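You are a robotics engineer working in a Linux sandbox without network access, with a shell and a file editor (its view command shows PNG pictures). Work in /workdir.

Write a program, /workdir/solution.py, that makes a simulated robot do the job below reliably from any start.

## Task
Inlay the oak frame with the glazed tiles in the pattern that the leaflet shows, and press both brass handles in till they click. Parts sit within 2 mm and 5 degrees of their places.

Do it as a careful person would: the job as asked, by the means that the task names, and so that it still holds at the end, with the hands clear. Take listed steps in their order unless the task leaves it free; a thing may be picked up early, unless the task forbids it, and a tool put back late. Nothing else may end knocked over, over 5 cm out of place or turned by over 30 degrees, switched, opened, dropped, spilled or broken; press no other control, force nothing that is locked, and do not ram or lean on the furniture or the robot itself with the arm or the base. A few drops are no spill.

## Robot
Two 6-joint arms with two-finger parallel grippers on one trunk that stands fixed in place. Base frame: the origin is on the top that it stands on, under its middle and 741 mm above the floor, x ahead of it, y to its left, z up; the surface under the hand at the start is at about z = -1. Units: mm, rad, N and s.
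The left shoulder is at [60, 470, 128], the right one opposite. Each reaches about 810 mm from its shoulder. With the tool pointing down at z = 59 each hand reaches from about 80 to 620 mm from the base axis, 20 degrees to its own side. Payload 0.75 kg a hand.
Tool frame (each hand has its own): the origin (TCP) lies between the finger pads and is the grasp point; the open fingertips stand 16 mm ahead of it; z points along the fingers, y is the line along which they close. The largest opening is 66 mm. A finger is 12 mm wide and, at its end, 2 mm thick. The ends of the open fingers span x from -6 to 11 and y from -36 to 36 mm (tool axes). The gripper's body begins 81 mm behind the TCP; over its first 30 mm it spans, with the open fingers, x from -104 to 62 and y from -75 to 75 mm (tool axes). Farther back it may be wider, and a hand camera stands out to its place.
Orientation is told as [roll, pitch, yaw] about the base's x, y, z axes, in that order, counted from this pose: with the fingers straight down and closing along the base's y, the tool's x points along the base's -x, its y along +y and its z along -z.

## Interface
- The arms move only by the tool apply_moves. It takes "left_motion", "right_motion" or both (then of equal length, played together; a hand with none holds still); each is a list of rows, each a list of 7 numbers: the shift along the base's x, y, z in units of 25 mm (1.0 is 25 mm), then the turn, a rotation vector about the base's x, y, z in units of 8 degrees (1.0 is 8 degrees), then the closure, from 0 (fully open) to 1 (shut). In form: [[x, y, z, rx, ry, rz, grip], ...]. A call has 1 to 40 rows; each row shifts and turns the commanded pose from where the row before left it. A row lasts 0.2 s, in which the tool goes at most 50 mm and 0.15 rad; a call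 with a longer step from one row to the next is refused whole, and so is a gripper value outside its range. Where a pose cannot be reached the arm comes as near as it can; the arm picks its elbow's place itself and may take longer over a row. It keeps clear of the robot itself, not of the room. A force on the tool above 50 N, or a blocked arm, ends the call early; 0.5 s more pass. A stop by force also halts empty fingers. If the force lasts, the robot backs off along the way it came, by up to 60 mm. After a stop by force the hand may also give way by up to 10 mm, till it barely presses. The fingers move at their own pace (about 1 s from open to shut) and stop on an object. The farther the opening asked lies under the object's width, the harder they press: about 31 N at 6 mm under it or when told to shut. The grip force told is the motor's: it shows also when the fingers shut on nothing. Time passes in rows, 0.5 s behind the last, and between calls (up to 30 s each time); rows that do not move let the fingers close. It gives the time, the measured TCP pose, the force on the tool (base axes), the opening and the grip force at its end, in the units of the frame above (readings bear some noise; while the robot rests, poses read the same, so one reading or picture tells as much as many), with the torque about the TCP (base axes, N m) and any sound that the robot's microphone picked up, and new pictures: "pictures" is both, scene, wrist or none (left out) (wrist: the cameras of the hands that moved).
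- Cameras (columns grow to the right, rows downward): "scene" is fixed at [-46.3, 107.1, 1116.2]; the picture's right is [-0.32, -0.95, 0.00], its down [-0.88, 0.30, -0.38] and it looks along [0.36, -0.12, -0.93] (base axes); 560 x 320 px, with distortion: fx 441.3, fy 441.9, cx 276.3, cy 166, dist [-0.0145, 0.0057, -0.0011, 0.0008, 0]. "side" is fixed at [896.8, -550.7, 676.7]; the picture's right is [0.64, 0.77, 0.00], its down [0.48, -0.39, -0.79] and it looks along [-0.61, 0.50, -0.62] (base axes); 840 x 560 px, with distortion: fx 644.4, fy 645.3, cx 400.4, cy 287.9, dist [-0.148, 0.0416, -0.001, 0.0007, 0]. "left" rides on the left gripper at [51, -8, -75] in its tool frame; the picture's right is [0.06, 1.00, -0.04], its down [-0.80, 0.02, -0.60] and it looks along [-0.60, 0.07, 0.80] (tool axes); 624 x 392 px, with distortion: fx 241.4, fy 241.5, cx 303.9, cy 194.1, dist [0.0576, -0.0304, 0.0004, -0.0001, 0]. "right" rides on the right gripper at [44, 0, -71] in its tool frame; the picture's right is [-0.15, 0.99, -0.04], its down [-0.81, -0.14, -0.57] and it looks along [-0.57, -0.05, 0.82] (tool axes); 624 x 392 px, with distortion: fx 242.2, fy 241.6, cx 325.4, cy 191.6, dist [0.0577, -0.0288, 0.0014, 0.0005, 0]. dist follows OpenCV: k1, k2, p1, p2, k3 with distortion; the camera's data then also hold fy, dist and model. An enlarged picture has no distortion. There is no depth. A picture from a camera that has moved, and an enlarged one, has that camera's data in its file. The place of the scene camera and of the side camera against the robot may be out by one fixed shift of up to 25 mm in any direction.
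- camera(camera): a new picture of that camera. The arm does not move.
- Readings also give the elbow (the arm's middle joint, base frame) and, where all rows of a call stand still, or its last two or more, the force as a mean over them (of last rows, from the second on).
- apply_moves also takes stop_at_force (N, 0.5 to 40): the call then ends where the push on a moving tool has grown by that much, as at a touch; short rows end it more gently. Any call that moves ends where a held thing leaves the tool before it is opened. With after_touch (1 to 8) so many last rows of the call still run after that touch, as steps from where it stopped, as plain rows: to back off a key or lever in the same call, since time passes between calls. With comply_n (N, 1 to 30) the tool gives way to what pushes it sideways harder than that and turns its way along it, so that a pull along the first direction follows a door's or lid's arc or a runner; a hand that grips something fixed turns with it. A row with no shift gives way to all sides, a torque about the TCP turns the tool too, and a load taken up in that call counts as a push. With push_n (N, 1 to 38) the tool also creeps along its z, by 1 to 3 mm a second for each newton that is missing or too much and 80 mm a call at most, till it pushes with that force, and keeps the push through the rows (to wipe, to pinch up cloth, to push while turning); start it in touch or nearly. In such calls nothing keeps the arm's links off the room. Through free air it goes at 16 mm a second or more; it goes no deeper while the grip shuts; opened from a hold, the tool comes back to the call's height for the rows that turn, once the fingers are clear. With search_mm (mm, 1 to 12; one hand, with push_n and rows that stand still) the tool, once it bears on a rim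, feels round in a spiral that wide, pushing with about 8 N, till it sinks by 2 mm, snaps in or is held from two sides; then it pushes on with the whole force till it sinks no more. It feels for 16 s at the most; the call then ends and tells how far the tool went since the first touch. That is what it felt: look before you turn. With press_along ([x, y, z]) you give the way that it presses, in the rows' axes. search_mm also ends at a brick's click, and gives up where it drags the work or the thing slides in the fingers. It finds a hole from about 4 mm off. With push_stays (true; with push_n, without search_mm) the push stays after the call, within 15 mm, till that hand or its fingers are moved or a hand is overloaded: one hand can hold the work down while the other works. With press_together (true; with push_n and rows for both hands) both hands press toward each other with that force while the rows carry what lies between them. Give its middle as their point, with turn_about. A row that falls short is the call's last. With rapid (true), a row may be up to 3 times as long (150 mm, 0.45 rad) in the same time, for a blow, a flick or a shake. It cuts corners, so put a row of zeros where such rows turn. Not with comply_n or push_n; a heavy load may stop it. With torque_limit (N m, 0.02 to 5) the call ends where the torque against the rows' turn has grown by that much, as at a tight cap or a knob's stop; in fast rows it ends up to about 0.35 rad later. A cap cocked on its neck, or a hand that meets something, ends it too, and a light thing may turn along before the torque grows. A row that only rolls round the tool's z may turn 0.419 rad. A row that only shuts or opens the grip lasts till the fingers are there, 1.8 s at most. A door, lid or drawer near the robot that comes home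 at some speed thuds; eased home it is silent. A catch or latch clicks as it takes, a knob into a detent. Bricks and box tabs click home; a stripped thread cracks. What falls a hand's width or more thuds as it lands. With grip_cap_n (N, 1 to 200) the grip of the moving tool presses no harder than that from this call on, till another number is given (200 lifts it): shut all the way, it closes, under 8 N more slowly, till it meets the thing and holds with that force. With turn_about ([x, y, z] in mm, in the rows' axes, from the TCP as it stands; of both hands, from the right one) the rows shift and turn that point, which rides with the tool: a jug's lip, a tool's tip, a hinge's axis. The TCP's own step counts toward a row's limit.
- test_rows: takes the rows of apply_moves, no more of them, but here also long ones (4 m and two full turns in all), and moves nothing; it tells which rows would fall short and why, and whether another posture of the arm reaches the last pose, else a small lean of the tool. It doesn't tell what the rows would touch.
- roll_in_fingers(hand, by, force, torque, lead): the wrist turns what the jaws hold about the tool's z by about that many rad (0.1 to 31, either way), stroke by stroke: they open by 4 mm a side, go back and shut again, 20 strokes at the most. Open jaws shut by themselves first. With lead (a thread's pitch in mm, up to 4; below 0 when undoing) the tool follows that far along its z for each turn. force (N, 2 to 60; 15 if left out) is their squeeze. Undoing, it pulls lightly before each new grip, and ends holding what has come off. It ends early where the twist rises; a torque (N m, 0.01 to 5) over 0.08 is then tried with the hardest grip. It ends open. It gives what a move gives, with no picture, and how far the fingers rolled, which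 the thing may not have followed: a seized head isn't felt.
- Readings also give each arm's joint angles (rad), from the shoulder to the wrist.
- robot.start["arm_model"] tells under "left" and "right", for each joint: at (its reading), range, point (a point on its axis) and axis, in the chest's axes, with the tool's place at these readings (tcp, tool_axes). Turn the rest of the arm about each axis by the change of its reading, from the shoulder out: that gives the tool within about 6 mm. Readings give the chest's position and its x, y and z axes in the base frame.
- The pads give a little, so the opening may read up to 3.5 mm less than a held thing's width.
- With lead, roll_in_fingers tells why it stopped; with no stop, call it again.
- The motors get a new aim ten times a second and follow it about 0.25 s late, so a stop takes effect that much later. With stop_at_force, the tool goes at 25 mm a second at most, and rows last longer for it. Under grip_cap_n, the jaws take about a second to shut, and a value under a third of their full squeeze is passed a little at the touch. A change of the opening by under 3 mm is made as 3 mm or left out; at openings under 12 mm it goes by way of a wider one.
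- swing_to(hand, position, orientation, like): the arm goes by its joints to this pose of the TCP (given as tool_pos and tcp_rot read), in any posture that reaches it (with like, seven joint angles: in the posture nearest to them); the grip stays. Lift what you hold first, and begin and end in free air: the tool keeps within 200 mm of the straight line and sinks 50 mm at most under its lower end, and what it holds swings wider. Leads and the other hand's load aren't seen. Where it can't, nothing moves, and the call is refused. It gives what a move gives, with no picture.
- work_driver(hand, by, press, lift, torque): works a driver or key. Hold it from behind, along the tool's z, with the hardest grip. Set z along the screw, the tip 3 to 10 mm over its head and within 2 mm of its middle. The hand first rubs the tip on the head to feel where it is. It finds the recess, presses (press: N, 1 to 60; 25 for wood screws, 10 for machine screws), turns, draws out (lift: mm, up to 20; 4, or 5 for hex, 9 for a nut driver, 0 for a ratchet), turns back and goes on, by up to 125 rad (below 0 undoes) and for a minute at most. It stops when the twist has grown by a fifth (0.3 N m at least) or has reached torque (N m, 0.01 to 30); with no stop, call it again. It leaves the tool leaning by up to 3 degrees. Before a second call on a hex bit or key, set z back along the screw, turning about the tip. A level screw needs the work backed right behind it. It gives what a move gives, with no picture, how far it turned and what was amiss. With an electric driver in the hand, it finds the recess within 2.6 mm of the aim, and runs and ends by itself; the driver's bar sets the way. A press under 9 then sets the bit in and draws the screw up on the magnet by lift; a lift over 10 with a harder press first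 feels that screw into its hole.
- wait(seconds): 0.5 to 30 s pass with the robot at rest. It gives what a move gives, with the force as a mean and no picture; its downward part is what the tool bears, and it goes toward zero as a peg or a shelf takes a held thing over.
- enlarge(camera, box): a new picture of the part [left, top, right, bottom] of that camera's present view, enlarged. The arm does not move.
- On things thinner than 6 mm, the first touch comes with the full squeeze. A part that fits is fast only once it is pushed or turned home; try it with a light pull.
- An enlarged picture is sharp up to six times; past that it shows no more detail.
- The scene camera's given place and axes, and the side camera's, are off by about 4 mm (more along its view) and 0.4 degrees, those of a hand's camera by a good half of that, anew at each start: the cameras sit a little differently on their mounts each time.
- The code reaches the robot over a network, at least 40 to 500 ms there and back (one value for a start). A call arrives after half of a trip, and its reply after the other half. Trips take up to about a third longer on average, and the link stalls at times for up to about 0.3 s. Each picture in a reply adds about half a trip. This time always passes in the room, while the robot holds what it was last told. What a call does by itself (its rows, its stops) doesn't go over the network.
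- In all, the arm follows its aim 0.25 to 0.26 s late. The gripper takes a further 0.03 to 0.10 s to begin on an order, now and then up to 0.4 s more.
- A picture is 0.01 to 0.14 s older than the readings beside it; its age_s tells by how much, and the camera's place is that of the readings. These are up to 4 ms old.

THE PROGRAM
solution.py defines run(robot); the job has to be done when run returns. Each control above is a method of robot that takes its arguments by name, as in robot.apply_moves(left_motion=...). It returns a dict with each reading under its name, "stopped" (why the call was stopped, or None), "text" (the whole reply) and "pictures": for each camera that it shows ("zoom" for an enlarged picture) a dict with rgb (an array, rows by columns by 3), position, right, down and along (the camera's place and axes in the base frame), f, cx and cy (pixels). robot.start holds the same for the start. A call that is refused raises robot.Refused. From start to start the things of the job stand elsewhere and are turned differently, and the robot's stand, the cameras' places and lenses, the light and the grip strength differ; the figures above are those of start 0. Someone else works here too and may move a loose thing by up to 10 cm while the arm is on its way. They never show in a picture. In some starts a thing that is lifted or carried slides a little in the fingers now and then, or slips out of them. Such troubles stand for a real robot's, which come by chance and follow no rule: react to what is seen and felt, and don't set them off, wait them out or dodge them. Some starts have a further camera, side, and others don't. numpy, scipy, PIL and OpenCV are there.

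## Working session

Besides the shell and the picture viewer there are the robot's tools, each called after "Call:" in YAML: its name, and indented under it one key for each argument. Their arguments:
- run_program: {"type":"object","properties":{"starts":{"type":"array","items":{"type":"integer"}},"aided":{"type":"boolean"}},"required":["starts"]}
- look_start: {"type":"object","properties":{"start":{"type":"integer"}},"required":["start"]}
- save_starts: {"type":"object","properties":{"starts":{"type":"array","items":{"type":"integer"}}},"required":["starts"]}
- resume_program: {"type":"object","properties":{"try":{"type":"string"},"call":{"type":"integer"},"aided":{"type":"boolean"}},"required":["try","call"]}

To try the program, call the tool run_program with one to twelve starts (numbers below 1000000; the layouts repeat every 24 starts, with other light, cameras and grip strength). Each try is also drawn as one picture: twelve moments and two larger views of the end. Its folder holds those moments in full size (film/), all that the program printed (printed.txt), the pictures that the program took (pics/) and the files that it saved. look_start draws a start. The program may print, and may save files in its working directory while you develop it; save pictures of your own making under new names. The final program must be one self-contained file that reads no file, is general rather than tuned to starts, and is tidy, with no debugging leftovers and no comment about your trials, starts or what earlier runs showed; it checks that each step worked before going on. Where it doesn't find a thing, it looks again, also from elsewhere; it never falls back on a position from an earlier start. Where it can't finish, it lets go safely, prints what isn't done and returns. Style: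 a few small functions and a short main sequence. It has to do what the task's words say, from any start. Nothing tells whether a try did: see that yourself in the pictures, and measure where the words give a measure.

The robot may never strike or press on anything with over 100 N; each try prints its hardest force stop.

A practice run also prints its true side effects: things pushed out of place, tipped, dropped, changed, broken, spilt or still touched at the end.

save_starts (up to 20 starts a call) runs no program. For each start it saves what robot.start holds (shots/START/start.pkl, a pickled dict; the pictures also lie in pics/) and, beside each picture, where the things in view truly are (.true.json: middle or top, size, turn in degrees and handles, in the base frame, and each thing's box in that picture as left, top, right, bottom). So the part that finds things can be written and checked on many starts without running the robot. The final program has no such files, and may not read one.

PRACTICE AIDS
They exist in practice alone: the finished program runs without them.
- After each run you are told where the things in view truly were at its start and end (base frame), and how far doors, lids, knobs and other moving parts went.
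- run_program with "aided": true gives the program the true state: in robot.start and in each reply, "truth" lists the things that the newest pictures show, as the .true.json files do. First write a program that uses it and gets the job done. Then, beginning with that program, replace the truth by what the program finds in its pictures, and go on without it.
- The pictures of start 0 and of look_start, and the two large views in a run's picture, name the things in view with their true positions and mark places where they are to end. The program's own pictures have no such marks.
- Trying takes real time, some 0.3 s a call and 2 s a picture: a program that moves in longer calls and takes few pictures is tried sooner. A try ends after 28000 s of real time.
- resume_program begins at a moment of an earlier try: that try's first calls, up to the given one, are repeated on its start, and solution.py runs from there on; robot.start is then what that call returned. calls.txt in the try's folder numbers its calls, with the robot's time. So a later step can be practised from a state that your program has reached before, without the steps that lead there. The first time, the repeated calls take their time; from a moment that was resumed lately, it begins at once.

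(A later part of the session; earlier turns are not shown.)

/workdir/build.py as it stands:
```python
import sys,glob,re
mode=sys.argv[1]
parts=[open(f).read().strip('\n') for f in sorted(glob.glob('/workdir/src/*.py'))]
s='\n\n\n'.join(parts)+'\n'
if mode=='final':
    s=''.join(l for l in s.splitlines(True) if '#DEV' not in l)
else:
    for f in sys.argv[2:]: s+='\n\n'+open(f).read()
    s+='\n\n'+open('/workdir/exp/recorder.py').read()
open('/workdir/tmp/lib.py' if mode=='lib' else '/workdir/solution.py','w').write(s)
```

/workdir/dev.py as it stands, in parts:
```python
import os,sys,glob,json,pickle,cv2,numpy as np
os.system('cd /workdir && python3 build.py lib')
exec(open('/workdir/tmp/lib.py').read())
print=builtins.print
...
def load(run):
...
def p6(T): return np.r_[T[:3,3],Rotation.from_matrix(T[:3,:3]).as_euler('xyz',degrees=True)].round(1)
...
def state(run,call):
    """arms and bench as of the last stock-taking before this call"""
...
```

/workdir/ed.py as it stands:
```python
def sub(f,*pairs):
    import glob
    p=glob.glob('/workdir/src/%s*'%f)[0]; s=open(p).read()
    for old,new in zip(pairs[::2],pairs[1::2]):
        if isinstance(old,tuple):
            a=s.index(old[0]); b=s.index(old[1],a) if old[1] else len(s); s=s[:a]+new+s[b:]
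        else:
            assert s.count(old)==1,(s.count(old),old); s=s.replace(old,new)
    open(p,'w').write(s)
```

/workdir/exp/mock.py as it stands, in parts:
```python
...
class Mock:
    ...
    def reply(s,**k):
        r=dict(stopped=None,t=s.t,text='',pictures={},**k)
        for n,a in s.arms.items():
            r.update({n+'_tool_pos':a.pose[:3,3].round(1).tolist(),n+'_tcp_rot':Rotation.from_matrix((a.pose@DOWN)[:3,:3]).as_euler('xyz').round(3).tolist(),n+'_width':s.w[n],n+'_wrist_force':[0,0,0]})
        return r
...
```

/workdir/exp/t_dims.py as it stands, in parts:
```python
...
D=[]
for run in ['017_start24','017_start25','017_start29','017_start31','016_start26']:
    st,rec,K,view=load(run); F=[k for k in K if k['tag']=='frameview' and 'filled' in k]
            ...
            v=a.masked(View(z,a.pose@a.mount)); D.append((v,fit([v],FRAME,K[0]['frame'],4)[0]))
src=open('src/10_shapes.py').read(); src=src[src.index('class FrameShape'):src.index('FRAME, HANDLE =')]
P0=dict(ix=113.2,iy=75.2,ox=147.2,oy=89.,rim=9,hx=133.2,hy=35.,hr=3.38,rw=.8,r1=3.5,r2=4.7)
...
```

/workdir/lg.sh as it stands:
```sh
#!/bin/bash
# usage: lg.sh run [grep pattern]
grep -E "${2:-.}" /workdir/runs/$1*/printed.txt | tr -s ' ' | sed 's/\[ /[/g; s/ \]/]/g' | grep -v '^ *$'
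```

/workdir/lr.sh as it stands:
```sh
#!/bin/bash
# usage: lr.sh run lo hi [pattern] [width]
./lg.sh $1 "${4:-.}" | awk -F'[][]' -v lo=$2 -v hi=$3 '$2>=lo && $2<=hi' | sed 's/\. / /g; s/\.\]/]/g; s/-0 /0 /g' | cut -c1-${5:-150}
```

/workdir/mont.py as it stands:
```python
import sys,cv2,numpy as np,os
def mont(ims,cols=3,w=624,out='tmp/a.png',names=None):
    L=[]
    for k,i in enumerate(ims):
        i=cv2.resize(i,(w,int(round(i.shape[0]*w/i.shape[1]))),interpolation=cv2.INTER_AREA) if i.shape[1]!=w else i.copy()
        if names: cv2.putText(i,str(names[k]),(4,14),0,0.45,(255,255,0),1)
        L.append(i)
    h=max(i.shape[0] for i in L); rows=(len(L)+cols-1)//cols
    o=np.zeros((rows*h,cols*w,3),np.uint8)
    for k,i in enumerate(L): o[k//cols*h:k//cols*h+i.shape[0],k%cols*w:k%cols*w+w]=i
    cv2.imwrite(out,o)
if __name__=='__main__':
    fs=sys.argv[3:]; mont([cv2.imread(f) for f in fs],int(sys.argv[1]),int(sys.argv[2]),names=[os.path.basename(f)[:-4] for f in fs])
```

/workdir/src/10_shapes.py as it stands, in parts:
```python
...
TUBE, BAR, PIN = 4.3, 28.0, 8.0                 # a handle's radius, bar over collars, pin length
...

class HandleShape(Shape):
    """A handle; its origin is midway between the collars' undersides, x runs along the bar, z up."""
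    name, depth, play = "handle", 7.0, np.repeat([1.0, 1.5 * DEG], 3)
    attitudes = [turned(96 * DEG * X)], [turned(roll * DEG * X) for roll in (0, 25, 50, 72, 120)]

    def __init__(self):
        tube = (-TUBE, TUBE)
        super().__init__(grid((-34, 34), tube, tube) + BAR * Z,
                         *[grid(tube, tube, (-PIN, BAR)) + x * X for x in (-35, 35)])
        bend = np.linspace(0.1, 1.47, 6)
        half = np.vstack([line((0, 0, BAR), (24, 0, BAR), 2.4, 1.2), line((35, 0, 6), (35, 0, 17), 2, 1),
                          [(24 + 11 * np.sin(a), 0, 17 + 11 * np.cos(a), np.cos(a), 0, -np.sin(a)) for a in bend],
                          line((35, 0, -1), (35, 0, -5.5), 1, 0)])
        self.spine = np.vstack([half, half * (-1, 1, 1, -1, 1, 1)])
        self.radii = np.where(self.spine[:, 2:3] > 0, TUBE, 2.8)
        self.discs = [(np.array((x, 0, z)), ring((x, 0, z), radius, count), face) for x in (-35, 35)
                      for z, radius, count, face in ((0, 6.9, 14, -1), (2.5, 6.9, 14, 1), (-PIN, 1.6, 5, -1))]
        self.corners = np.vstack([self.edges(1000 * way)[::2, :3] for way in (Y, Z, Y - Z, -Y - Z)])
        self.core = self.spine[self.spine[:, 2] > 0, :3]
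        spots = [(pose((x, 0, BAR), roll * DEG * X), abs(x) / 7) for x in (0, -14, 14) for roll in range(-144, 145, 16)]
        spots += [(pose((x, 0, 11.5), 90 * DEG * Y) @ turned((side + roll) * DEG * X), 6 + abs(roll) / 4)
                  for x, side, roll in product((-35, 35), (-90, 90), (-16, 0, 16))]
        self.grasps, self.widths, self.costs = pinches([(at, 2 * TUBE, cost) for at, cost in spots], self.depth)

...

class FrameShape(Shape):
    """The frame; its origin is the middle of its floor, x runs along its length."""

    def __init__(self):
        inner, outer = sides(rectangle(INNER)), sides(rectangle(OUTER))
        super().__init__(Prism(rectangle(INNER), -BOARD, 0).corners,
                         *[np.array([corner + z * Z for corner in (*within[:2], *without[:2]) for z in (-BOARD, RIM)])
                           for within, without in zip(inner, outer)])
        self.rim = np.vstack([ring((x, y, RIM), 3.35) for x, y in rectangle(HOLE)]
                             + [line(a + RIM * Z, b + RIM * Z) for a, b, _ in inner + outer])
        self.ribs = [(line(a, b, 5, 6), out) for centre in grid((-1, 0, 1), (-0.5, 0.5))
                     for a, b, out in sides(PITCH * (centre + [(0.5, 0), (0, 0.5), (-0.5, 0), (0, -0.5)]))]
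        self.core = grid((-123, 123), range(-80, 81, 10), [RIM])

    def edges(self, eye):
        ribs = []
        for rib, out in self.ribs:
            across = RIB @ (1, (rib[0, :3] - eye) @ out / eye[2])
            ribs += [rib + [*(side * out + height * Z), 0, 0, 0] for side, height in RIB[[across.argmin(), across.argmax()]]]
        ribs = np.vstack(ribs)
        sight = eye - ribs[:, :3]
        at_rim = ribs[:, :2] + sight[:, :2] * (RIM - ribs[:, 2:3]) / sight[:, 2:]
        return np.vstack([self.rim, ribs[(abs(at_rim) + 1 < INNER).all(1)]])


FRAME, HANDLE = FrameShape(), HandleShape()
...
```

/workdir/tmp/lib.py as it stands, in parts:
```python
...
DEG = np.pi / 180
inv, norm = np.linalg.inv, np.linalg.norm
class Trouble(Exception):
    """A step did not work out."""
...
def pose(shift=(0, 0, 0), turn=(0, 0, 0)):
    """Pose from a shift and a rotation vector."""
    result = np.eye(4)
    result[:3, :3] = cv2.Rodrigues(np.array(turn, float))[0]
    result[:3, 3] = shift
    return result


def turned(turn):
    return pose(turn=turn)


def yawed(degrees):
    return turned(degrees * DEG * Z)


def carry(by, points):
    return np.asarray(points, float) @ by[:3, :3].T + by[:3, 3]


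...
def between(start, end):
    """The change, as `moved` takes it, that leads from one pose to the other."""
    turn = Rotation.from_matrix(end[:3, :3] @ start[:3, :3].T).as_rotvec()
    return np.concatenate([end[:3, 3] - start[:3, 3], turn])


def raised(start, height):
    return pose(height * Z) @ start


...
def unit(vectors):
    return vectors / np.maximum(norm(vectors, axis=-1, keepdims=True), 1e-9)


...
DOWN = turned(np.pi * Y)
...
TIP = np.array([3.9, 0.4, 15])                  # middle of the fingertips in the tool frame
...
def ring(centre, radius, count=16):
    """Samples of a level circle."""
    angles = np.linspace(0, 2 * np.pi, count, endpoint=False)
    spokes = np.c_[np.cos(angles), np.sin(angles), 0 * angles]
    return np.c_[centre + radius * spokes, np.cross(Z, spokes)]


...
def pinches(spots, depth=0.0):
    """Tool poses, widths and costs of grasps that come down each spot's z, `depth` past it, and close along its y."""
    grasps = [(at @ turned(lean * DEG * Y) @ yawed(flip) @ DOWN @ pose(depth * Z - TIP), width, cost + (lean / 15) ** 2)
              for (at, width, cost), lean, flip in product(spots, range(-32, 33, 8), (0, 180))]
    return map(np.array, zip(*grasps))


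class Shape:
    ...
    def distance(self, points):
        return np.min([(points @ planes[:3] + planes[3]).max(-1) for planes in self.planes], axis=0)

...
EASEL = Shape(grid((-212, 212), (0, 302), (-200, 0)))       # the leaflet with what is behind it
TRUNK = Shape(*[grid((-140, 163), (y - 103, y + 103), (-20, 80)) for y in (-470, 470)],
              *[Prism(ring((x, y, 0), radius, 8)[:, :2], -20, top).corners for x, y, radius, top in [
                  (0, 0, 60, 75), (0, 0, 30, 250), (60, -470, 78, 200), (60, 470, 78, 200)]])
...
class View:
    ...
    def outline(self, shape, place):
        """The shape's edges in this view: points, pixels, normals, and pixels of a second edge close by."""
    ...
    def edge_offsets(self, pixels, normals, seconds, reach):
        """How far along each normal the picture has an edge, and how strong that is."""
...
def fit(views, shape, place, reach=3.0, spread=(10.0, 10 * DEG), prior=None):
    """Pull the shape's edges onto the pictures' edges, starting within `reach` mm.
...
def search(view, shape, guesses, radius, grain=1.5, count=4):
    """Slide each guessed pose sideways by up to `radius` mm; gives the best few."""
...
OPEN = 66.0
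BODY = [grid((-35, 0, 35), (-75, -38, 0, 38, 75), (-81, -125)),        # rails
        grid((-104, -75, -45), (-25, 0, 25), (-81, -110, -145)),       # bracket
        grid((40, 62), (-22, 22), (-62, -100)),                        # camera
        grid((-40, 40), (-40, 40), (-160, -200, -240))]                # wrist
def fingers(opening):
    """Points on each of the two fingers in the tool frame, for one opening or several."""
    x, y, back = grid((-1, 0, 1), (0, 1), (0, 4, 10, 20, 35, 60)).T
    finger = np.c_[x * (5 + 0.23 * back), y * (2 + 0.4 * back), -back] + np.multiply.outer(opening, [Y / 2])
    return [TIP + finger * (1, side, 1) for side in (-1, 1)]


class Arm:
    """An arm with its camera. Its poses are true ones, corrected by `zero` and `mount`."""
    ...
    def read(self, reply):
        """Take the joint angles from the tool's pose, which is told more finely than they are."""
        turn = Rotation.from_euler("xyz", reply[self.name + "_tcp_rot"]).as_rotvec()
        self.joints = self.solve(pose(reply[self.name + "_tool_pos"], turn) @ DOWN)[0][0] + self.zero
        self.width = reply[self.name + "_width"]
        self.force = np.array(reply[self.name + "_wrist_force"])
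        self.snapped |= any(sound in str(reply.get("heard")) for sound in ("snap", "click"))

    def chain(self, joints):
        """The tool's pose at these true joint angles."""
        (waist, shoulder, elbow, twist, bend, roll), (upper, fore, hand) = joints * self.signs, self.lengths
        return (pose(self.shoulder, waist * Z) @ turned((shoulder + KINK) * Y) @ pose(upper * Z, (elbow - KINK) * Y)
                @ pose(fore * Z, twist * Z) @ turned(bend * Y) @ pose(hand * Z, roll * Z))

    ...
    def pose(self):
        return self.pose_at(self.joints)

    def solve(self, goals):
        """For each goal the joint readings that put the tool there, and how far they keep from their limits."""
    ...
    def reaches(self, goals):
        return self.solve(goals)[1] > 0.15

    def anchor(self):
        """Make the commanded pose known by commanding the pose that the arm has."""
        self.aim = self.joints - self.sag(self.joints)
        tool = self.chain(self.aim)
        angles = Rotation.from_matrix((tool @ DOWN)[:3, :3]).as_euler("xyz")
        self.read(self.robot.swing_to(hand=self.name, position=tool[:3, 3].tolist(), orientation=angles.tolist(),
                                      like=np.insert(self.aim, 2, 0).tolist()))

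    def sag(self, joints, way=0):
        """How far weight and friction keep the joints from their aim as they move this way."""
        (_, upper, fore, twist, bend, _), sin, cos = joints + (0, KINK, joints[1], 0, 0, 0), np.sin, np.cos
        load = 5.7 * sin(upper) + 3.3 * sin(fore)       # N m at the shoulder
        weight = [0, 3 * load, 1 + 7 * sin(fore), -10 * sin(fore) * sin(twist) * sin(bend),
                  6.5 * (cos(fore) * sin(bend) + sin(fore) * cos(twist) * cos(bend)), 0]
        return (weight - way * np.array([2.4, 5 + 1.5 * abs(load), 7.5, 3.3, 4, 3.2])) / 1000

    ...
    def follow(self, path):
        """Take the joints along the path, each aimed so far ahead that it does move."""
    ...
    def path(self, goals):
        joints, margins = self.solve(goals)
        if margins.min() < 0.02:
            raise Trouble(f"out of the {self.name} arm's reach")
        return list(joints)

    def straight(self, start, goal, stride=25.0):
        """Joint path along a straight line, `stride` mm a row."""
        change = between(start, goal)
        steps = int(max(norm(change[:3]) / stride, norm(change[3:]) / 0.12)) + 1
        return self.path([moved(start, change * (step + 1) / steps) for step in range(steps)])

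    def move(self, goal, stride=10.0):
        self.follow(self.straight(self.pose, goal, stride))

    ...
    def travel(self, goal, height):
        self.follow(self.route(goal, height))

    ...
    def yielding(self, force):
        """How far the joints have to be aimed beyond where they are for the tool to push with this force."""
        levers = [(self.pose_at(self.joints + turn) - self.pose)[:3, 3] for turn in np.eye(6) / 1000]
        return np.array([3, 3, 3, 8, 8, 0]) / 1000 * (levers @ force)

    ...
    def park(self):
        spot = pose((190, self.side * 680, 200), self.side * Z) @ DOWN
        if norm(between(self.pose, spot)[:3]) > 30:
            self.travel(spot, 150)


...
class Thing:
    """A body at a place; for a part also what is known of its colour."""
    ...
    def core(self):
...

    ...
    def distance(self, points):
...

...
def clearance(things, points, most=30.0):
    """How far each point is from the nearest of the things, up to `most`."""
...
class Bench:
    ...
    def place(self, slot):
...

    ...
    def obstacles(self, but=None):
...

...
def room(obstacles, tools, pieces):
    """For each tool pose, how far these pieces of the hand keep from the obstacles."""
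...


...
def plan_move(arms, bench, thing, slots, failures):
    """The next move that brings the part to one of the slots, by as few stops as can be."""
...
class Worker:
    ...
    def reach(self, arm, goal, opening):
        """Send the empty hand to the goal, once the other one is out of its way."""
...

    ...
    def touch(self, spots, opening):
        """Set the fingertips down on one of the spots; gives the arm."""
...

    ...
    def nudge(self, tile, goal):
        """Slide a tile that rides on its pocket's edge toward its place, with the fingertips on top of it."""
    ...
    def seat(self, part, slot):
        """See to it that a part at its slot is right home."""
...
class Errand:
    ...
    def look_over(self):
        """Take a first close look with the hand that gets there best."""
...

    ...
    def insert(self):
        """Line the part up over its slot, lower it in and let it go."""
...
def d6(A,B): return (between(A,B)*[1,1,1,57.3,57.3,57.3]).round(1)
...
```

```bash
cd /workdir && cat > tmp/e.py <<'E'
import sys; sys.path.insert(0,'/workdir')
from ed import sub
sub('10','(113.0, 75.1), (146.9, 88.9)','(113.1, 75.2), (147.0, 88.7)','8.4, 9.6','8.9, 9.1','(-0.9, 2.2), (0, 3.5), (0.9, 2.2)','(-0.9, 3.1), (0, 4.6), (0.9, 3.1)')
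E
python3 tmp/e.py; cat > exp/t_hdims.py <<'E'
import sys; sys.path.insert(0,'/workdir')
from dev import *
import dev
from multiprocessing import Pool
cv2.setNumThreads(1)
D=[]
for run in ['016_start24','016_start25','016_start29','016_start31','016_start26','017_start31']:
    st,rec,K,view=load(run); F=[k for k in K if k['tag'] in('again','inspect') and k['shape']=='handle']
    n=0
    for k in F:
        v=view(k); pl,f=fit([v],HANDLE,k['place'],3)
        if f>.7 and n<6: D.append((v,pl)); n+=1
src=open('src/10_shapes.py').read(); src=src[src.index('class HandleShape'):src.index('class FrameShape')]
P0=dict(tube=4.3,bar=28.,pin=8.,bend=11.,cr=6.9,ch=2.5,pr=2.8,tr=1.6)
def score(P):
    g=dict(vars(dev)); g.update(TUBE=P['tube'],BAR=P['bar'],PIN=P['pin'],B=P['bend'],pinches=lambda *a:(0,0,0))
    s=src.replace('24 + 11 *','35 - B + B *').replace('17 + 11 *','BAR - B + B *').replace('6.9',str(P['cr'])).replace('(2.5,','(%f,'%P['ch']).replace('TUBE, 2.8','TUBE, %f'%P['pr']).replace('PIN, 1.6','PIN, %f'%P['tr'])
    exec(s,g); S=g['HandleShape'](); out=[]
    for v,fr in D:
        pl,f=fit([v],S,fr,1.5); pts,px,nr,sec=v.outline(S,pl); o,s=v.edge_offsets(px,nr,sec,5); mm=o*carry(inv(v.camera),pts)[:,2]/v.f
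        out.append((np.mean(np.minimum(1,s/.04)*np.exp(-(mm/.4)**2)),f))
    return np.mean(out,0)
print(len(D))
with Pool(2) as p:
  for it in range(4):
    s0=score(P0); print(s0,{k:round(v,2) for k,v in P0.items()},flush=True)
    if it==3: break
    for k in P0:
        h=.3 if k in('bend','pin','tr','ch') else .12
        (a,_),(c,_)=p.map(score,[{**P0,k:P0[k]+d} for d in(-h,h)]); den=min(a-2*s0[0]+c,-1e-4)
        P0[k]+=float(np.clip(h*.5*(a-c)/den,-2*h,2*h)); s0=score(P0)
E
OMP_NUM_THREADS=1 timeout 560 python3 exp/t_hdims.py; ./lr.sh 017_start31 895 1125 'NEXT|TROUBLE|plan|inspect|again|gripped|renew|SEAT|measure|lowered|track' 130
```

```text
6
[0.86 0.91] {'tube': 4.3, 'bar': 28.0, 'pin': 8.0, 'bend': 11.0, 'cr': 6.9, 'ch': 2.5, 'pr': 2.8, 'tr': 1.6}
[0.87 0.92] {'tube': 4.35, 'bar': 28.01, 'pin': 7.95, 'bend': 11.15, 'cr': 6.66, 'ch': 3.1, 'pr': 3.04, 'tr': 1.52}
[0.9  0.93] {'tube': 4.34, 'bar': 28.21, 'pin': 7.79, 'bend': 11.23, 'cr': 6.51, 'ch': 2.99, 'pr': 2.92, 'tr': 1.63}
[0.9  0.93] {'tube': 4.35, 'bar': 28.21, 'pin': 7.75, 'bend': 11.24, 'cr': 6.49, 'ch': 2.98, 'pr': 2.94, 'tr': 1.7}
[895] lowered [0.35 0.54] [0.1 -0.3 8 -0.1 0 -0.2] [0.2 -2.2 2]
[899] track 0.88 0.88 [0.8 0.3 -0.4 3.1 -2.5 0.1]
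[899] SEAT red small triangle at [-104 66] 0.92 0.23 [0.4 0.2 0.2 0 -0.1 1.3] F0.92 [-0.1 -0.6 0.2 0 0 -0.1] F0.90 [0.4 -1.7 0.4 -
[899] NEXT brass handle [355.9 156.6 16.8 96 0 104.4] [0.35 0.99] t= None
[904] inspect l 0.91 [357.2 156.8 16.6 96 0 104.1] [0.2 -0.1 -1.6 -0.4 -1.3 0] [0.32 1.06]
[904] plan 0 left cost 28.3 pick [367.6 195.1 19.3 0 38 14.1] [0 0 -4.76] put [328.2 82.4 46.4 0 -58 -85.2]
[907] inspect l 0.9 [356.1 155.5 16.7 96 0 105.2] [0.1 0.2 0.2 -1.3 -0.9 0] [0.35 1.16]
[907] plan 0 left cost 28.1 pick [365.8 194 19.4 0 38 15.2] [0 0 -4.76] put [328.2 82.4 46.4 0 -58 -85.2]
[909] track 0.89 0.88 [-0.2 0 -0.7 -0.8 -1.1 0.3]
[909] again [-0.1 0.8 0 -0.6 -0.1 0.4]
[917] gripped [-0.04 -0.19 -3.75] 18.3 8.6 [2.1 0.2 11.3]
[919] TROUBLE the handle was not gripped well ['pick']
[944] renew 0.62 [-0.9 0.1 0 0 0 0.1]
[944] NEXT brass handle [354.1 155.7 17 96 0 104.5] [0.36 0.99] t= None
[947] inspect l 0.94 [354.1 156.3 16.7 96 0 104.6] [0 -0.1 -0.1 0.5 0.4 0] [0.32 1.02]
[947] plan 0 left cost 28.4 pick [364.1 194.6 19.4 0 38 14.6] [0 0 -4.76] put [327 82.6 46.4 0 -58 -85.1]
[950] inspect l 0.91 [354.3 155.8 16.7 96 0 105.3] [-0.5 -0.4 -1.4 -1.4 -0.6 0] [0.35 1.16]
[950] plan 0 left cost 28.0 pick [363.9 194.3 19.4 0 38 15.3] [0 0 -4.76] put [327 82.6 46.4 0 -58 -85.1]
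[952] track 0.91 0.89 [-0.2 0 -0.8 -0.9 -1.2 0.4]
[952] again [0.3 -0.3 0.4 -0.9 0 0.5]
[958] gripped [0.01 0.36 -0.63] 7.4 8.6 [4.1 -0.7 6.6]
[960] track 0.71 0.74 [0 0 0.1 0.1 0.1 -0.1]
[960] again [-0.5 -0.3 -0.3 -0.1 0 0.7]
[967] track 0.62 0.64 [0 0 0 0.2 0 -0]
[967] measure [-0.5 0.8 16.2 1.1 -0.2 0.8] held [0.1 -0.1 0 -0.6 0.4 0] F0.85 [0.2 -0.2 -0.2 0.1 0.2 -0.1] F0.98 [1 0.9 -0.4 -0.1 
[971] track 0.71 0.66 [-0.2 0.9 0.1 0.9 -0.4 1.8]
[971] measure [0.3 -0.1 16.3 -0.3 -0.3 0.5] held [0.1 -0.1 -0.2 -1.1 0.1 -0] F0.85 [0 -0.1 -0.5 0.1 0.2 -0.1] F0.98 [1 0.9 -0.4 -0
[974] track 0.72 0.68 [-0.3 0.7 -0.3 -1 0.3 1.5]
[974] measure [0 -0.5 9.6 -0.5 -0.3 -0.9] held [0.2 0.1 -0.2 -0.5 -0.5 0.3] F0.82 [0.2 0.1 -0.1 0.1 0.2 0] F0.99 [1 0.6 -0.5 -0.1 
[978] track 0.68 0.64 [-0.5 3.4 -0.8 -1.3 0.5 5.9]
[978] measure [0.1 0.5 10.9 0.4 0.8 0.9] held [0.3 0.1 -0.3 -0.7 0 -0.3] F0.87 [-0.3 0 -0.5 0.1 0.2 -0.1] F0.95 [0.9 0.8 -0.5 -0.1
[984] track 0.71 0.6 [-0.6 2.3 -0.2 -0.1 -0.1 4.5]
[984] measure [-0.4 0.5 10.5 -0.7 0.2 -0.1] held [0.4 0 -0.2 -0.8 -0.6 -0.2] F0.87 [-0.2 -0.2 -0.5 0.1 0.1 -0] F0.93 [0.9 0.8 -0.5
[987] track 0.63 0.68 [0.2 -0.8 -0.1 -1.7 0.2 -0.9]
[987] measure [0 -1.4 12.1 -2.1 -0.3 -1] held [-0.3 0.1 0.4 0 -1.7 0.3] F0.90 [0.1 0.3 -0.8 0.1 0.1 -0.1] F0.96 [0.9 0.8 -0.5 -0.1
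[998] track 0.71 0.66 [-0.7 2.7 0.2 2.7 -0.3 4.5]
[998] measure [-0.1 0.8 10.2 0.3 -0.2 0.1] held [0.3 0 -0.3 -0.6 0.3 -0.1] F0.74 [-0.4 0.1 -0.2 0.1 0.1 -0] F0.90 [0.9 0.7 -0.5 -0
[1001] track 0.68 0.73 [0.5 2.6 0.1 3.8 0.2 1]
[1001] measure [0.8 3.2 2 3.2 0.3 1.1] held [1.6 1 -2.4 -1.3 3.4 -0.3] F0.69 [0.2 0.3 0.1 0.1 0.1 -0] F0.99 [0.9 0.6 -0.6 -0.1 0 -
[1001] lowered [4.38 0.92] [0.8 3.2 2 3.2 0.3 1.1] [0.1 -1.6 1.8]
[1006] track 0.62 0.7 [-0.4 -1.2 0 -2.4 -0.3 0.3]
[1006] measure [-1.6 -2.8 11.6 -3.5 0.1 0.8] held [-1.2 -0.8 0.9 -0.4 -3.7 -0.6] F0.59 [0.8 1.6 -0.4 0 0.1 -0.1] F0.95 [0.8 0.7 -0
[1012] track 0.67 0.66 [-0.6 2.8 -0.6 0.8 1.1 5]
[1012] measure [1.2 1.5 9.9 0.7 -0.7 -0.1] held [0.4 -0.4 0.1 -0.5 0.6 0.6] F0.83 [-0.7 0.4 -0.1 0.1 0 -0.1] F0.91 [0.8 0.7 -0.6 -
[1016] track 0.59 0.72 [0.3 -1 -0.2 -1.4 0.7 -2.3]
[1016] measure [-1 -1 11 -1.1 1.2 -2.7] held [-0.2 0.1 1.4 2.7 -0.4 1] F0.87 [0.4 -0.1 0 0 0.2 -0.1] F0.95 [0.8 0.7 -0.6 -0.1 -0.1
[1019] track 0.63 0.66 [-0.3 1.2 -0.2 1.9 1.3 2.4]
[1019] measure [0.5 0.2 10.8 -0.2 -0.1 -0.3] held [0 0 -0.4 0 -0.1 0.4] F0.72 [-0.5 -0.3 -0.3 0.1 0 -0] F0.93 [0.8 0.7 -0.6 -0.1 -
[1022] track 0.71 0.74 [0 1.2 0.2 2 -0.3 0.7]
[1022] measure [0.6 0.4 1.6 0 -0.4 0.2] held [0.3 0.4 -0.5 -0.2 -0.1 0.4] F0.72 [0.2 0.2 0 0 0.1 0] F0.99 [0.8 0.6 -0.6 -0.1 0 -0.
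[1022] lowered [0.85 1.2] [0.6 0.4 1.6 0 -0.4 0.2] [1.9 -0.9 2.3]
[1026] track 0.67 0.68 [0.1 -0.5 0 -1.1 0 -0.8]
[1026] SEAT brass handle at [133 0] 0.94 1.96 [0.3 0.1 1.9 -0.6 0 -0.9] F0.77 [0.2 -0.3 -0.6 0.2 0.2 -0] F0.99 [0.8 0.6 -0.6 -0.1 
[1043] NEXT brass handle [465.4 -150 17 96 0 -20.2] [0.1 0.31] t= 1392.3
[1048] inspect r 0.72 [464.9 -151.2 19.3 97.6 4 -19] [-0.1 1.8 -4.5 0 0 0] [0.3 0.93]
[1048] plan 0 right cost 22.4 pick [444.9 -178.8 22.7 33.6 4 -19] [0 3 -4.76] put [326.5 -196.2 59.2 -64 0 -175.1]
[1051] inspect r 0.77 [465.4 -150.1 16.6 96 0 -21.2] [1.6 1.5 -2.3 -0.6 -1.2 -0] [0.38 1.07]
[1051] plan 0 right cost 29.5 pick [490.7 -180.7 19.3 0 38 -111.2] [0 0 -4.76] put [281.7 -197.7 46.4 0 -58 94.9]
[1054] inspect r 0.9 [466.6 -149.9 16.7 96 0 -18.9] [-0.2 0.9 -1.6 2.4 1.9 0] [0.34 1.02]
[1054] plan 0 right cost 28.6 pick [493.1 -179.5 19.4 0 38 -108.9] [0 0 -4.76] put [281.7 -197.7 46.4 0 -58 94.9]
[1056] track 0.85 0.87 [0 0.2 -1.2 -0.8 1.6 0.5]
[1056] again [0.1 -1 0.2 -0.9 0.4 1.1]
[1064] gripped [3.09 3.1 -2.88] 18.3 8.6 [-0.1 -2.6 13.1]
[1066] TROUBLE the handle was not gripped well ['pick']
[1091] renew 0.64 [-0.1 0 0 0 0 0]
[1091] NEXT brass handle [463.7 -148 17 96 0 -12] [0.12 0.3] t= None
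[1094] inspect r 0.87 [462.4 -149.4 19 98.9 -2.1 -12.3] [1.1 1.1 -3.7 0 0 0] [0.33 0.99]
[1094] plan 1 right cost 38.6 pick [495.2 -164.4 26.6 -2.1 -0.9 77.7] [0 0 0] put [382 -242.2 23.2 0 2 135]
[1097] inspect r 0.79 [463.9 -148.4 16.6 96 0 -11.2] [-0.1 0.8 -1.5 0.8 2.4 -0] [0.34 1]
[1097] plan 0 right cost 29.2 pick [494 -174.2 19.3 0 38 -101.2] [0 0 -4.76] put [281.7 -197.7 46.4 0 -58 94.9]
[1100] inspect r 0.86 [464.6 -148 16.6 96 0 -11] [-0.3 0.9 -1.9 1.3 2.7 -0] [0.32 1.01]
[1100] plan 0 right cost 28.4 pick [494.9 -173.6 19.3 0 38 -101] [0 0 -4.76] put [281.7 -197.7 46.4 0 -58 94.9]
[1102] track 0.85 0.82 [0 0.2 -0.9 -0.4 1.3 0.5]
[1102] again [0.2 -0.7 0.3 -0.6 0.3 1.2]
[1111] gripped [1.97 1.84 -1.06] 8.1 8.6 [3 0.3 7.2]
[1113] track 0.77 0.76 [0 0.2 -0.6 0 1 0.4]
[1113] again [1.2 -0.5 0.9 0.4 0 -0.8]
[1115] TROUBLE the right arm was stopped: stopped in row 7 (right hand): the held thing left the tool; the commanded pose is now t
```

```bash
cd /workdir && cat > tmp/e.py <<'E'
import sys; sys.path.insert(0,'/workdir')
from ed import sub
sub('10','4.3, 28.0, 8.0 ','4.35, 28.2, 8.0','((0, 6.9, 14, -1), (2.5, 6.9, 14, 1), (-PIN, 1.6, 5, -1))','((0, 6.5, 14, -1), (3, 6.5, 14, 1), (-PIN, 1.7, 5, -1))','TUBE, 2.8','TUBE, 2.95','turned(96 * DEG * X)','turned(95 * DEG * X)')
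E
python3 tmp/e.py; cat > exp/e_probe.py <<'E'
def run(robot):
    arms=[Arm(robot,'left'),Arm(robot,'right')]
    for a in arms: a.anchor(); a.park()
    a=arms[0]; a.opening=18; a.travel(pose((300,300,150))@DOWN,0); a.anchor(); T0=a.chain(a.aim); S=np.repeat([25,8*DEG],3)
    import re
    def probe(T,step):
        c=1-18/66; ch=between(T0,T)
        rows=[(ch/4/S).tolist()+[c]]*4+[(np.r_[step,0,0,0]/S).tolist()+[c]]*36
        t=robot.test_rows(left_motion=rows)['text']; m=re.search(r'fall short: rows? (\d+)',t)
        return pose(step*((int(m.group(1)) if m else 41)-5))@T, 'body' in t
    for ax,yaw,leans in ((Y,-135,range(-70,71,10)),(X,-45,range(-60,61,20))):
        for lean in leans:
            T=pose((140,390,115))@yawed(yaw)@turned(lean*DEG*ax)@DOWN@pose(-TIP)
            T,ok=probe(T,-1.5*Z); T,ok2=probe(T,-.05*Z)
            print(ax,lean,ok,ok2,T[:3,3],'down in tool',-T[2,:3])
E
python3 build.py dev exp/e_probe.py
```

```text
(no output)
```

Call:
run_program:
  starts: [24]
  aided: true

```text
start 24: the program ran to its end; ended at 15 s after 54 calls; force stops 0; side effects: none; picture: runs/019_start24/film.png
truly, at the start (base frame, mm): red square tile middle [490.0, -364.0, 17.0], turned -142.0 degrees; red square tile middle [261.0, 276.0, 17.0], turned -76.0 degrees; yellow square tile middle [521.0, 436.0, 17.0], turned -16.0 degrees; yellow square tile middle [274.0, 429.0, 17.0], turned 138.0 degrees; teal square tile middle [219.0, -390.0, 17.0], turned 144.0 degrees; teal square tile middle [354.0, -154.0, 17.0], turned 78.0 degrees; teal square tile middle [324.0, -320.0, 17.0], turned 164.0 degrees; teal square tile middle [376.0, 334.0, 17.0], turned -32.0 degrees; white large triangle tile middle [339.0, -253.0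, 17.0], turned 167.0 degrees; white large triangle tile middle [349.0, 485.0, 17.0], turned -16.0 degrees; white large triangle tile middle [340.0, 271.0, 17.0], turned 165.0 degrees; white large triangle tile middle [196.0, 412.0, 5.0], turned 89.0 degrees; yellow large triangle tile middle [423.0, -448.0, 8.0], turned 124.0 degrees; yellow large triangle tile middle [342.0, -380.0, 17.0], turned -44.0 degrees; red small triangle tile middle [418.0, -147.0, 17.0], turned 117.0 degrees; red small triangle tile middle [478.0, 390.0, 17.0], turned 17.0 degrees
truly, at the end (base frame, mm): red square tile middle [490.0, -364.0, 17.0], turned -142.0 degrees; red square tile middle [261.0, 276.0, 17.0], turned -76.0 degrees; yellow square tile middle [521.0, 436.0, 17.0], turned -16.0 degrees; yellow square tile middle [274.0, 429.0, 17.0], turned 138.0 degrees; teal square tile middle [219.0, -390.0, 17.0], turned 144.0 degrees; teal square tile middle [354.0, -154.0, 17.0], turned 78.0 degrees; teal square tile middle [324.0, -320.0, 17.0], turned 164.0 degrees; teal square tile middle [376.0, 334.0, 17.0], turned -32.0 degrees; white large triangle tile middle [339.0, -253.0, 17.0], turned 167.0 degrees; white large triangle tile middle [349.0, 485.0, 17.0], turned -16.0 degrees; white large triangle tile middle [340.0, 271.0, 17.0], turned 165.0 degrees; white large triangle tile middle [196.0, 412.0, 5.0], turned 89.0 degrees; yellow large triangle tile middle [423.0, -448.0, 8.0], turned 124.0 degrees; yellow large triangle tile middle [342.0, -380.0, 17.0], turned -44.0 degrees; red small triangle tile middle [418.0, -147.0, 17.0], turned 117.0 degrees; red small triangle tile middle [478.0, 390.0, 17.0], turned 17.0 degrees
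```

```bash
cd /workdir && ./lg.sh 019_start24
```

```text
[12] [0. 1. 0.] -70 True True [148.74 399.31 96.85] down in tool [0.94 -0. 0.34]
[14] [0. 1. 0.] -60 True True [147.52 398.09 98.93] down in tool [0.87 -0. 0.5]
[16] [0. 1. 0.] -50 True True [146.07 396.64 100.68] down in tool [0.77 -0. 0.64]
[18] [0. 1. 0.] -40 True True [144.42 394.99 101.45] down in tool [0.64 -0. 0.77]
[20] [0. 1. 0.] -30 True True [142.63 393.2 101.49] down in tool [0.5 -0. 0.87]
[22] [0. 1. 0.] -20 True True [140.75 391.32 100.48] down in tool [0.34 -0. 0.94]
[24] [0. 1. 0.] -10 True True [138.84 389.41 100.5] down in tool [0.17 -0. 0.98]
[26] [0. 1. 0.] 0 True True [136.96 387.53 98.55] down in tool [0. -0. 1.]
[28] [0. 1. 0.] 10 True True [135.16 385.73 99.14] down in tool [-0.17 -0. 0.98]
[30] [0. 1. 0.] 20 True True [133.5 384.06 99.31] down in tool [-0.34 -0. 0.94]
[32] [0. 1. 0.] 30 True True [132.03 382.59 97.59] down in tool [-0.5 -0. 0.87]
[34] [0. 1. 0.] 40 True True [130.79 381.35 97.03] down in tool [-0.64 -0. 0.77]
[36] [0. 1. 0.] 50 True True [129.82 380.39 96.2] down in tool [-0.77 -0. 0.64]
[38] [0. 1. 0.] 60 True True [129.15 379.72 93.67] down in tool [-0.87 -0. 0.5]
[40] [0. 1. 0.] 70 True True [128.81 379.37 95.52] down in tool [-0.94 -0. 0.34]
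[42] [1. 0. 0.] -60 True True [151.8 396.29 100.4] down in tool [0. 0.87 0.5]
[44] [1. 0. 0.] -40 True True [149.36 393.84 101.3] down in tool [0. 0.64 0.77]
[46] [1. 0. 0.] -20 True True [146.12 390.6 102.28] down in tool [0. 0.34 0.94]
[48] [1. 0. 0.] 0 True True [142.47 386.96 98.55] down in tool [0. -0. 1.]
[50] [1. 0. 0.] 20 True True [138.86 383.35 102.01] down in tool [0. -0.34 0.94]
[52] [1. 0. 0.] 40 True True [135.72 380.21 102.28] down in tool [0. -0.64 0.77]
[54] [1. 0. 0.] 60 True True [133.43 377.92 101.2] down in tool [0. -0.87 0.5]
[54] real 20 cpu 0
```

```bash
cd /workdir && cat > tmp/e.py <<'E'
import sys; sys.path.insert(0,'/workdir')
from ed import sub
sub('10','np.array([3.9, 0.4, 15])  ','np.array([3.3, 0.0, 16])  ','depth = 5.5 ','depth = 6.2 ','(x, 0, 11.5)','(x, 0, 10.3)')
sub('30','x * (5 + 0.23 * back)','x * (6.3 + 0.21 * back)')
sub('60','-0.5, -0.68]','-0.5, -0.8]')
E
python3 tmp/e.py; python3 - <<'E'
import json,glob,numpy as np
for s in sorted(map(int,__import__('os').listdir('/workdir/shots'))):
    d=json.load(open('/workdir/shots/%d/pics/000_scene.true.json'%s)); L=d['things']; o=[]
    for t in L:
        x,y,z=t['centre']; g=np.hypot(max(0,x-162),max(0,abs(abs(y)-470)-102))
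        if g<62 or x<130 or x>545 or abs(y)>560: o.append('%s(%d,%d)%d/%d'%(t['name'].split()[1][:2],x,y,t['yaw'],g))
    print(s,*o)
E
```

```text
0 sq(219,-390)144/57 la(198,411)94/36
1 sq(192,340)-9/41 la(557,-350)60/395 la(154,-326)-155/42
2 la(121,-227)-65/141
3
4 sq(128,207)-131/161
5
6
7 la(558,-393)25/396
8 sq(189,344)149/36 la(217,-343)-129/60
9 sq(216,459)-133/54 la(119,-292)-14/76 la(51,334)-24/34
10 sq(212,-360)-127/50 sq(213,405)172/51 la(128,304)-9/64
11 la(199,421)75/37
12 la(131,-309)-121/59
13 sq(189,363)19/27 la(108,-167)-84/201
14 la(71,-271)-163/97
15 sq(552,-400)30/390
16 sq(117,-172)71/196 sq(215,414)162/53 la(134,313)103/55
17 sq(202,-339)-54/49 sq(95,295)100/73
18 la(202,389)-167/40
19 la(72,-310)-18/58 la(182,360)14/21
20 sq(47,286)140/82 la(56,-278)172/90 la(147,315)-2/53
21 sq(106,299)-2/69 la(188,392)1/26 la(214,-355)-99/53
22 sq(104,306)-176/62
23 sm(210,472)-133/48
24 sq(219,-390)144/57 la(196,412)89/34
25 sq(192,339)-10/41 la(557,-350)60/395 la(154,-326)-155/42
36 la(131,-309)-121/59
44 sq(45,287)140/81 la(56,-278)172/90 la(147,315)-2/53
48 sq(218,-390)144/56 la(195,412)90/33
1000 sq(117,-172)71/196 sq(215,414)162/53 la(134,313)103/55
1001 sq(202,-339)-54/49 sq(95,295)100/73
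1002 la(202,389)-167/40
1003 la(72,-310)-18/58 la(181,359)15/21
1004 sq(45,287)140/81 la(56,-278)172/90 la(147,315)-2/53
1005 sq(106,299)-2/69 la(188,392)1/26 la(214,-355)-99/53
1006 sq(105,305)-176/63
```

```bash
cd /workdir && cat > tmp/e.py <<'E'
import sys; sys.path.insert(0,'/workdir')
from ed import sub
sub('30','''            if reply["stopped"]:
                raise Trouble(f"the {self.name} arm was stopped: {reply['stopped']}")''','''            if reply["stopped"] or "out of reach" in reply["text"]:
                print([l[:200] for l in reply["text"].split("\\n") if "out of reach" in l]) #DEV
                raise Trouble(f"the {self.name} arm was stopped: {reply['stopped'] or 'out of reach'}")''')
sub('50','''class Slot:''','''ROBOT = Thing(TRUNK, np.eye(4))


class Slot:''','[Thing(EASEL, leaflet), Thing(TRUNK, np.eye(4))]','[Thing(EASEL, leaflet), ROBOT]')
sub('60',('def strain(','def pick_costs'),'''def allowed(arm, tools, opening):
    """For each tool pose, whether the robot will take it to be clear of itself; it goes by the poses commanded."""
    opening = np.broadcast_to(opening, len(tools))
    result = ROBOT.distance(tools[:, :3, 3]) > 100
    if not result.all():
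        commanded = np.array([arm.chain(joints - arm.sag(joints)) for joints in arm.solve(tools[~result])[0]])
        result[~result] = room([ROBOT], commanded, fingers(opening[~result])) > 3
    return result


def strain(arms, obstacles, tools, opening):
    """For each arm and tool pose, how awkward it is; infinite where it can't be had."""
    tilt, opening = np.arccos(-tools[:, 2, 2].clip(-1, 1)), np.broadcast_to(opening, len(tools))
    costs = []
    for arm in arms:
        joints, margins = arm.solve(tools)
        fine = (margins > 0.15) & arm.reaches(raised(tools, 55)) & (tilt < 66 * DEG)
        if fine.any():
            fine[fine] = (allowed(arm, tools[fine], opening[fine])
                          & (room(obstacles, tools[fine], BODY + [piece - 45 * Z for piece in BODY[1::2]]) > 2)
                          & (room([ROBOT], tools[fine], fingers(opening[fine])) > 2))
        cost = (tilt / 0.45) ** 2 + 0.4 / margins.clip(0.1) + 0.1 * joints[:, 5] ** 2
        costs.append(np.where(fine, cost + np.tanh(abs(joints - arm.joints).max(1)), np.inf))
    return np.array(costs)


''','strain(arms, obstacles, tools[some])','strain(arms, obstacles, tools[some], shape.widths[some] + 10)',
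'strain(arms, obstacles, place @ shape.grasps)','strain(arms, obstacles, place @ shape.grasps, shape.widths + 10)',
('def easiest(','    if costs.min()'),'''def easiest(arms, obstacles, spots, opening):
    """The arm and tool pose that bring the fingertips to one of the spots with least strain, near the first if it can be."""
    tools, _, costs = pinches([(spot, 0, norm((spot - spots[0])[:, 3]) / 2) for spot in spots])
    costs = costs + strain(arms, obstacles, tools, opening)
''',
'''    raise Trouble(f"no way was found to move the {thing.colour} {shape.name}")''','''    return None


def way_out(bench, thing):
    """The free slide along the ground that gives the part most room."""
    steps = np.arange(0, 101, 4)
    shifts = np.multiply.outer(steps, ring(0 * Z, 1, 72)[:, :3])
    gaps = clearance(bench.obstacles(but=thing), thing.rim * (1, 1, 0) + thing.middle * Z + shifts[:, :, None]).min(2)
    free = np.minimum.accumulate(gaps) > min(gaps[0, 0], 3) - 1.5
    others = [other for other in bench.loose + [bench.frame] if other is not thing]
    gain = sum(clearance(things, thing.middle + shifts, most) for things, most in ((bench.furniture, 75.0), (others, 50.0)))
    return shifts.reshape(-1, 3)[((gain - 0.1 * abs(steps[:, None] - 25)) * free).argmax()]''',
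'''by as few stops as can be."""''','''by as few stops as can be, if there is one."""''',
'''    picks += 2 * max''','''    if picks.min() == np.inf:
        return None
    picks += 2 * max''')
sub('70','''        pieces = [*fingers(max(arm.width, arm.opening)), *BODY, *load]
''','''        opening = max(arm.width, arm.opening)
''',
('            if room(self.bench.obstacles(), tools[tools','                return arm.follow'),'''            tools = tools[tools[:, 2, 3] > height - 2]
            gaps = room(self.bench.obstacles(), tools, [*fingers(opening), *BODY, *load])
            if gaps.min() > gap and allowed(arm, tools, opening).all():
''',
'self.bench.obstacles(), spots)','self.bench.obstacles(), spots, opening)',
('    def nudge(','    def seat('),'''    def slide(self, part, shift):
        """Slide the part along by so much, with the fingertips on top of it."""
        tops = sorted(part.core[::2] + 5 * Z, key=lambda top: norm(top - part.middle))
        arm = self.touch([pose(top) @ yawed(yaw) for top in tops for yaw in range(0, 180, 30)], 0)
        start, give = arm.pose, arm.yielding(-3 * Z)
        print('  slide', shift, p6(start @ DOWN), arm.force) #DEV
        arm.follow([joints + give for joints in arm.straight(start, pose(shift) @ start, 1 + norm(shift) / 25)])
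        print('  slid', d6(start, arm.pose), arm.force) #DEV
        arm.move(arm.pose @ pose(-30 * Z))

''',
'''                self.nudge(part, goal)
''','''                self.slide(part, 4 * unit(((goal - part.place)[:3, 3] + 10 * part.place[:3, 2]) * (1, 1, 0)))
''')
sub('80','''        spots = [pose(self.part.middle + 62 * Z) @ yawed(yaw) for yaw in range(0, 180, 20)]
        self.arm, tool = easiest(self.worker.arms, self.bench.obstacles(), spots)''','''        spots = [pose(self.part.middle + height * Z) @ yawed(yaw) for height in (62, 80, 105) for yaw in range(0, 180, 20)]
        self.arm, tool = easiest(self.worker.arms, self.bench.obstacles(), spots, OPEN)''',
'''        for _ in range(5):
            self.plan = plan = plan_move(self.worker.arms, self.bench, self.part, self.slots, self.failures)
''','''        for _ in range(6):
            self.plan = plan = plan_move(self.worker.arms, self.bench, self.part, self.slots, self.failures)
            if plan is None:
                self.draw_out()
                continue
''',
'self.worker.reach(self.arm, over, OPEN)','self.worker.reach(self.arm, over, plan.width + 10)',
'    def approach(','''    def draw_out(self):
        """Slide a part that can't be gripped where it lies into the open."""
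        shift = way_out(self.bench, self.part)
        self.worker.slide(self.part, shift)
        self.part.place = pose(shift) @ self.part.place
        self.look_over()

    def approach(''')
E
python3 tmp/e.py; cat > tmp/t.py <<'E'
import sys; sys.path.insert(0,'/workdir')
from dev import *
arms,b=state('017_start24',200)
T=json.load(open('shots/24/pics/000_scene.true.json'))['things']
for t in T[8:]:
    th=min(b.loose,key=lambda q:norm(q.middle-t['centre'])); print(t['name'],t['yaw'],p6(th.place)[5],carry(inv(th.place),t['centre']).round(1))
print(arms[0].range)
for r in ['017_start24','017_start25','017_start29','017_start31']:
    print([(z[0]/DEG).round(1) for z in load(r)[2][0]['arms'].values()])
E
python3 tmp/t.py
```

```text
white large triangle tile 167.0 166.4 [5.1 0.4 5.9]
white large triangle tile -16.0 -16.4 [1.3 1.9 4. ]
white large triangle tile 165.0 166.1 [ 0.3 -0.7  6. ]
white large triangle tile 89.0 90.5 [ 0.6 -0.1  6. ]
yellow large triangle tile 124.0 122.1 [ 0.5  4.2 -3.1]
yellow large triangle tile -44.0 -44.0 [-3.6 -4.2  5.7]
red small triangle tile 117.0 -107.0 [  1.6 -13.6   6.1]
red small triangle tile 17.0 152.9 [-1.2 -9.6  6.1]
[[-3.05  3.05]
 [-1.82  1.22]
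 [ 0.25  3.11]
 [-3.05  3.05]
 [-1.83  2.2 ]
 [-3.05  3.05]]
[array([-1. , -0.4,  0.2,  2.1,  0. , -0.7]), array([ 0.6, -0. ,  0.2, -1.1, -1.6,  3.9])]
[array([-0.2,  0.3, -0.8, -0. , -1.6,  3. ]), array([ 1. ,  0.3, -0.5, -2. , -3.4, -0.7])]
[array([ 0.9,  0.3, -0. , -3. ,  0.7, -2.5]), array([-0.4, -0.3,  0. ,  2.1,  0.4,  0.8])]
[array([ 0.8,  0.1, -0.1, -1.4,  0.1,  1.1]), array([-0.1, -0. , -0. ,  0. ,  0.9,  3.3])]
```

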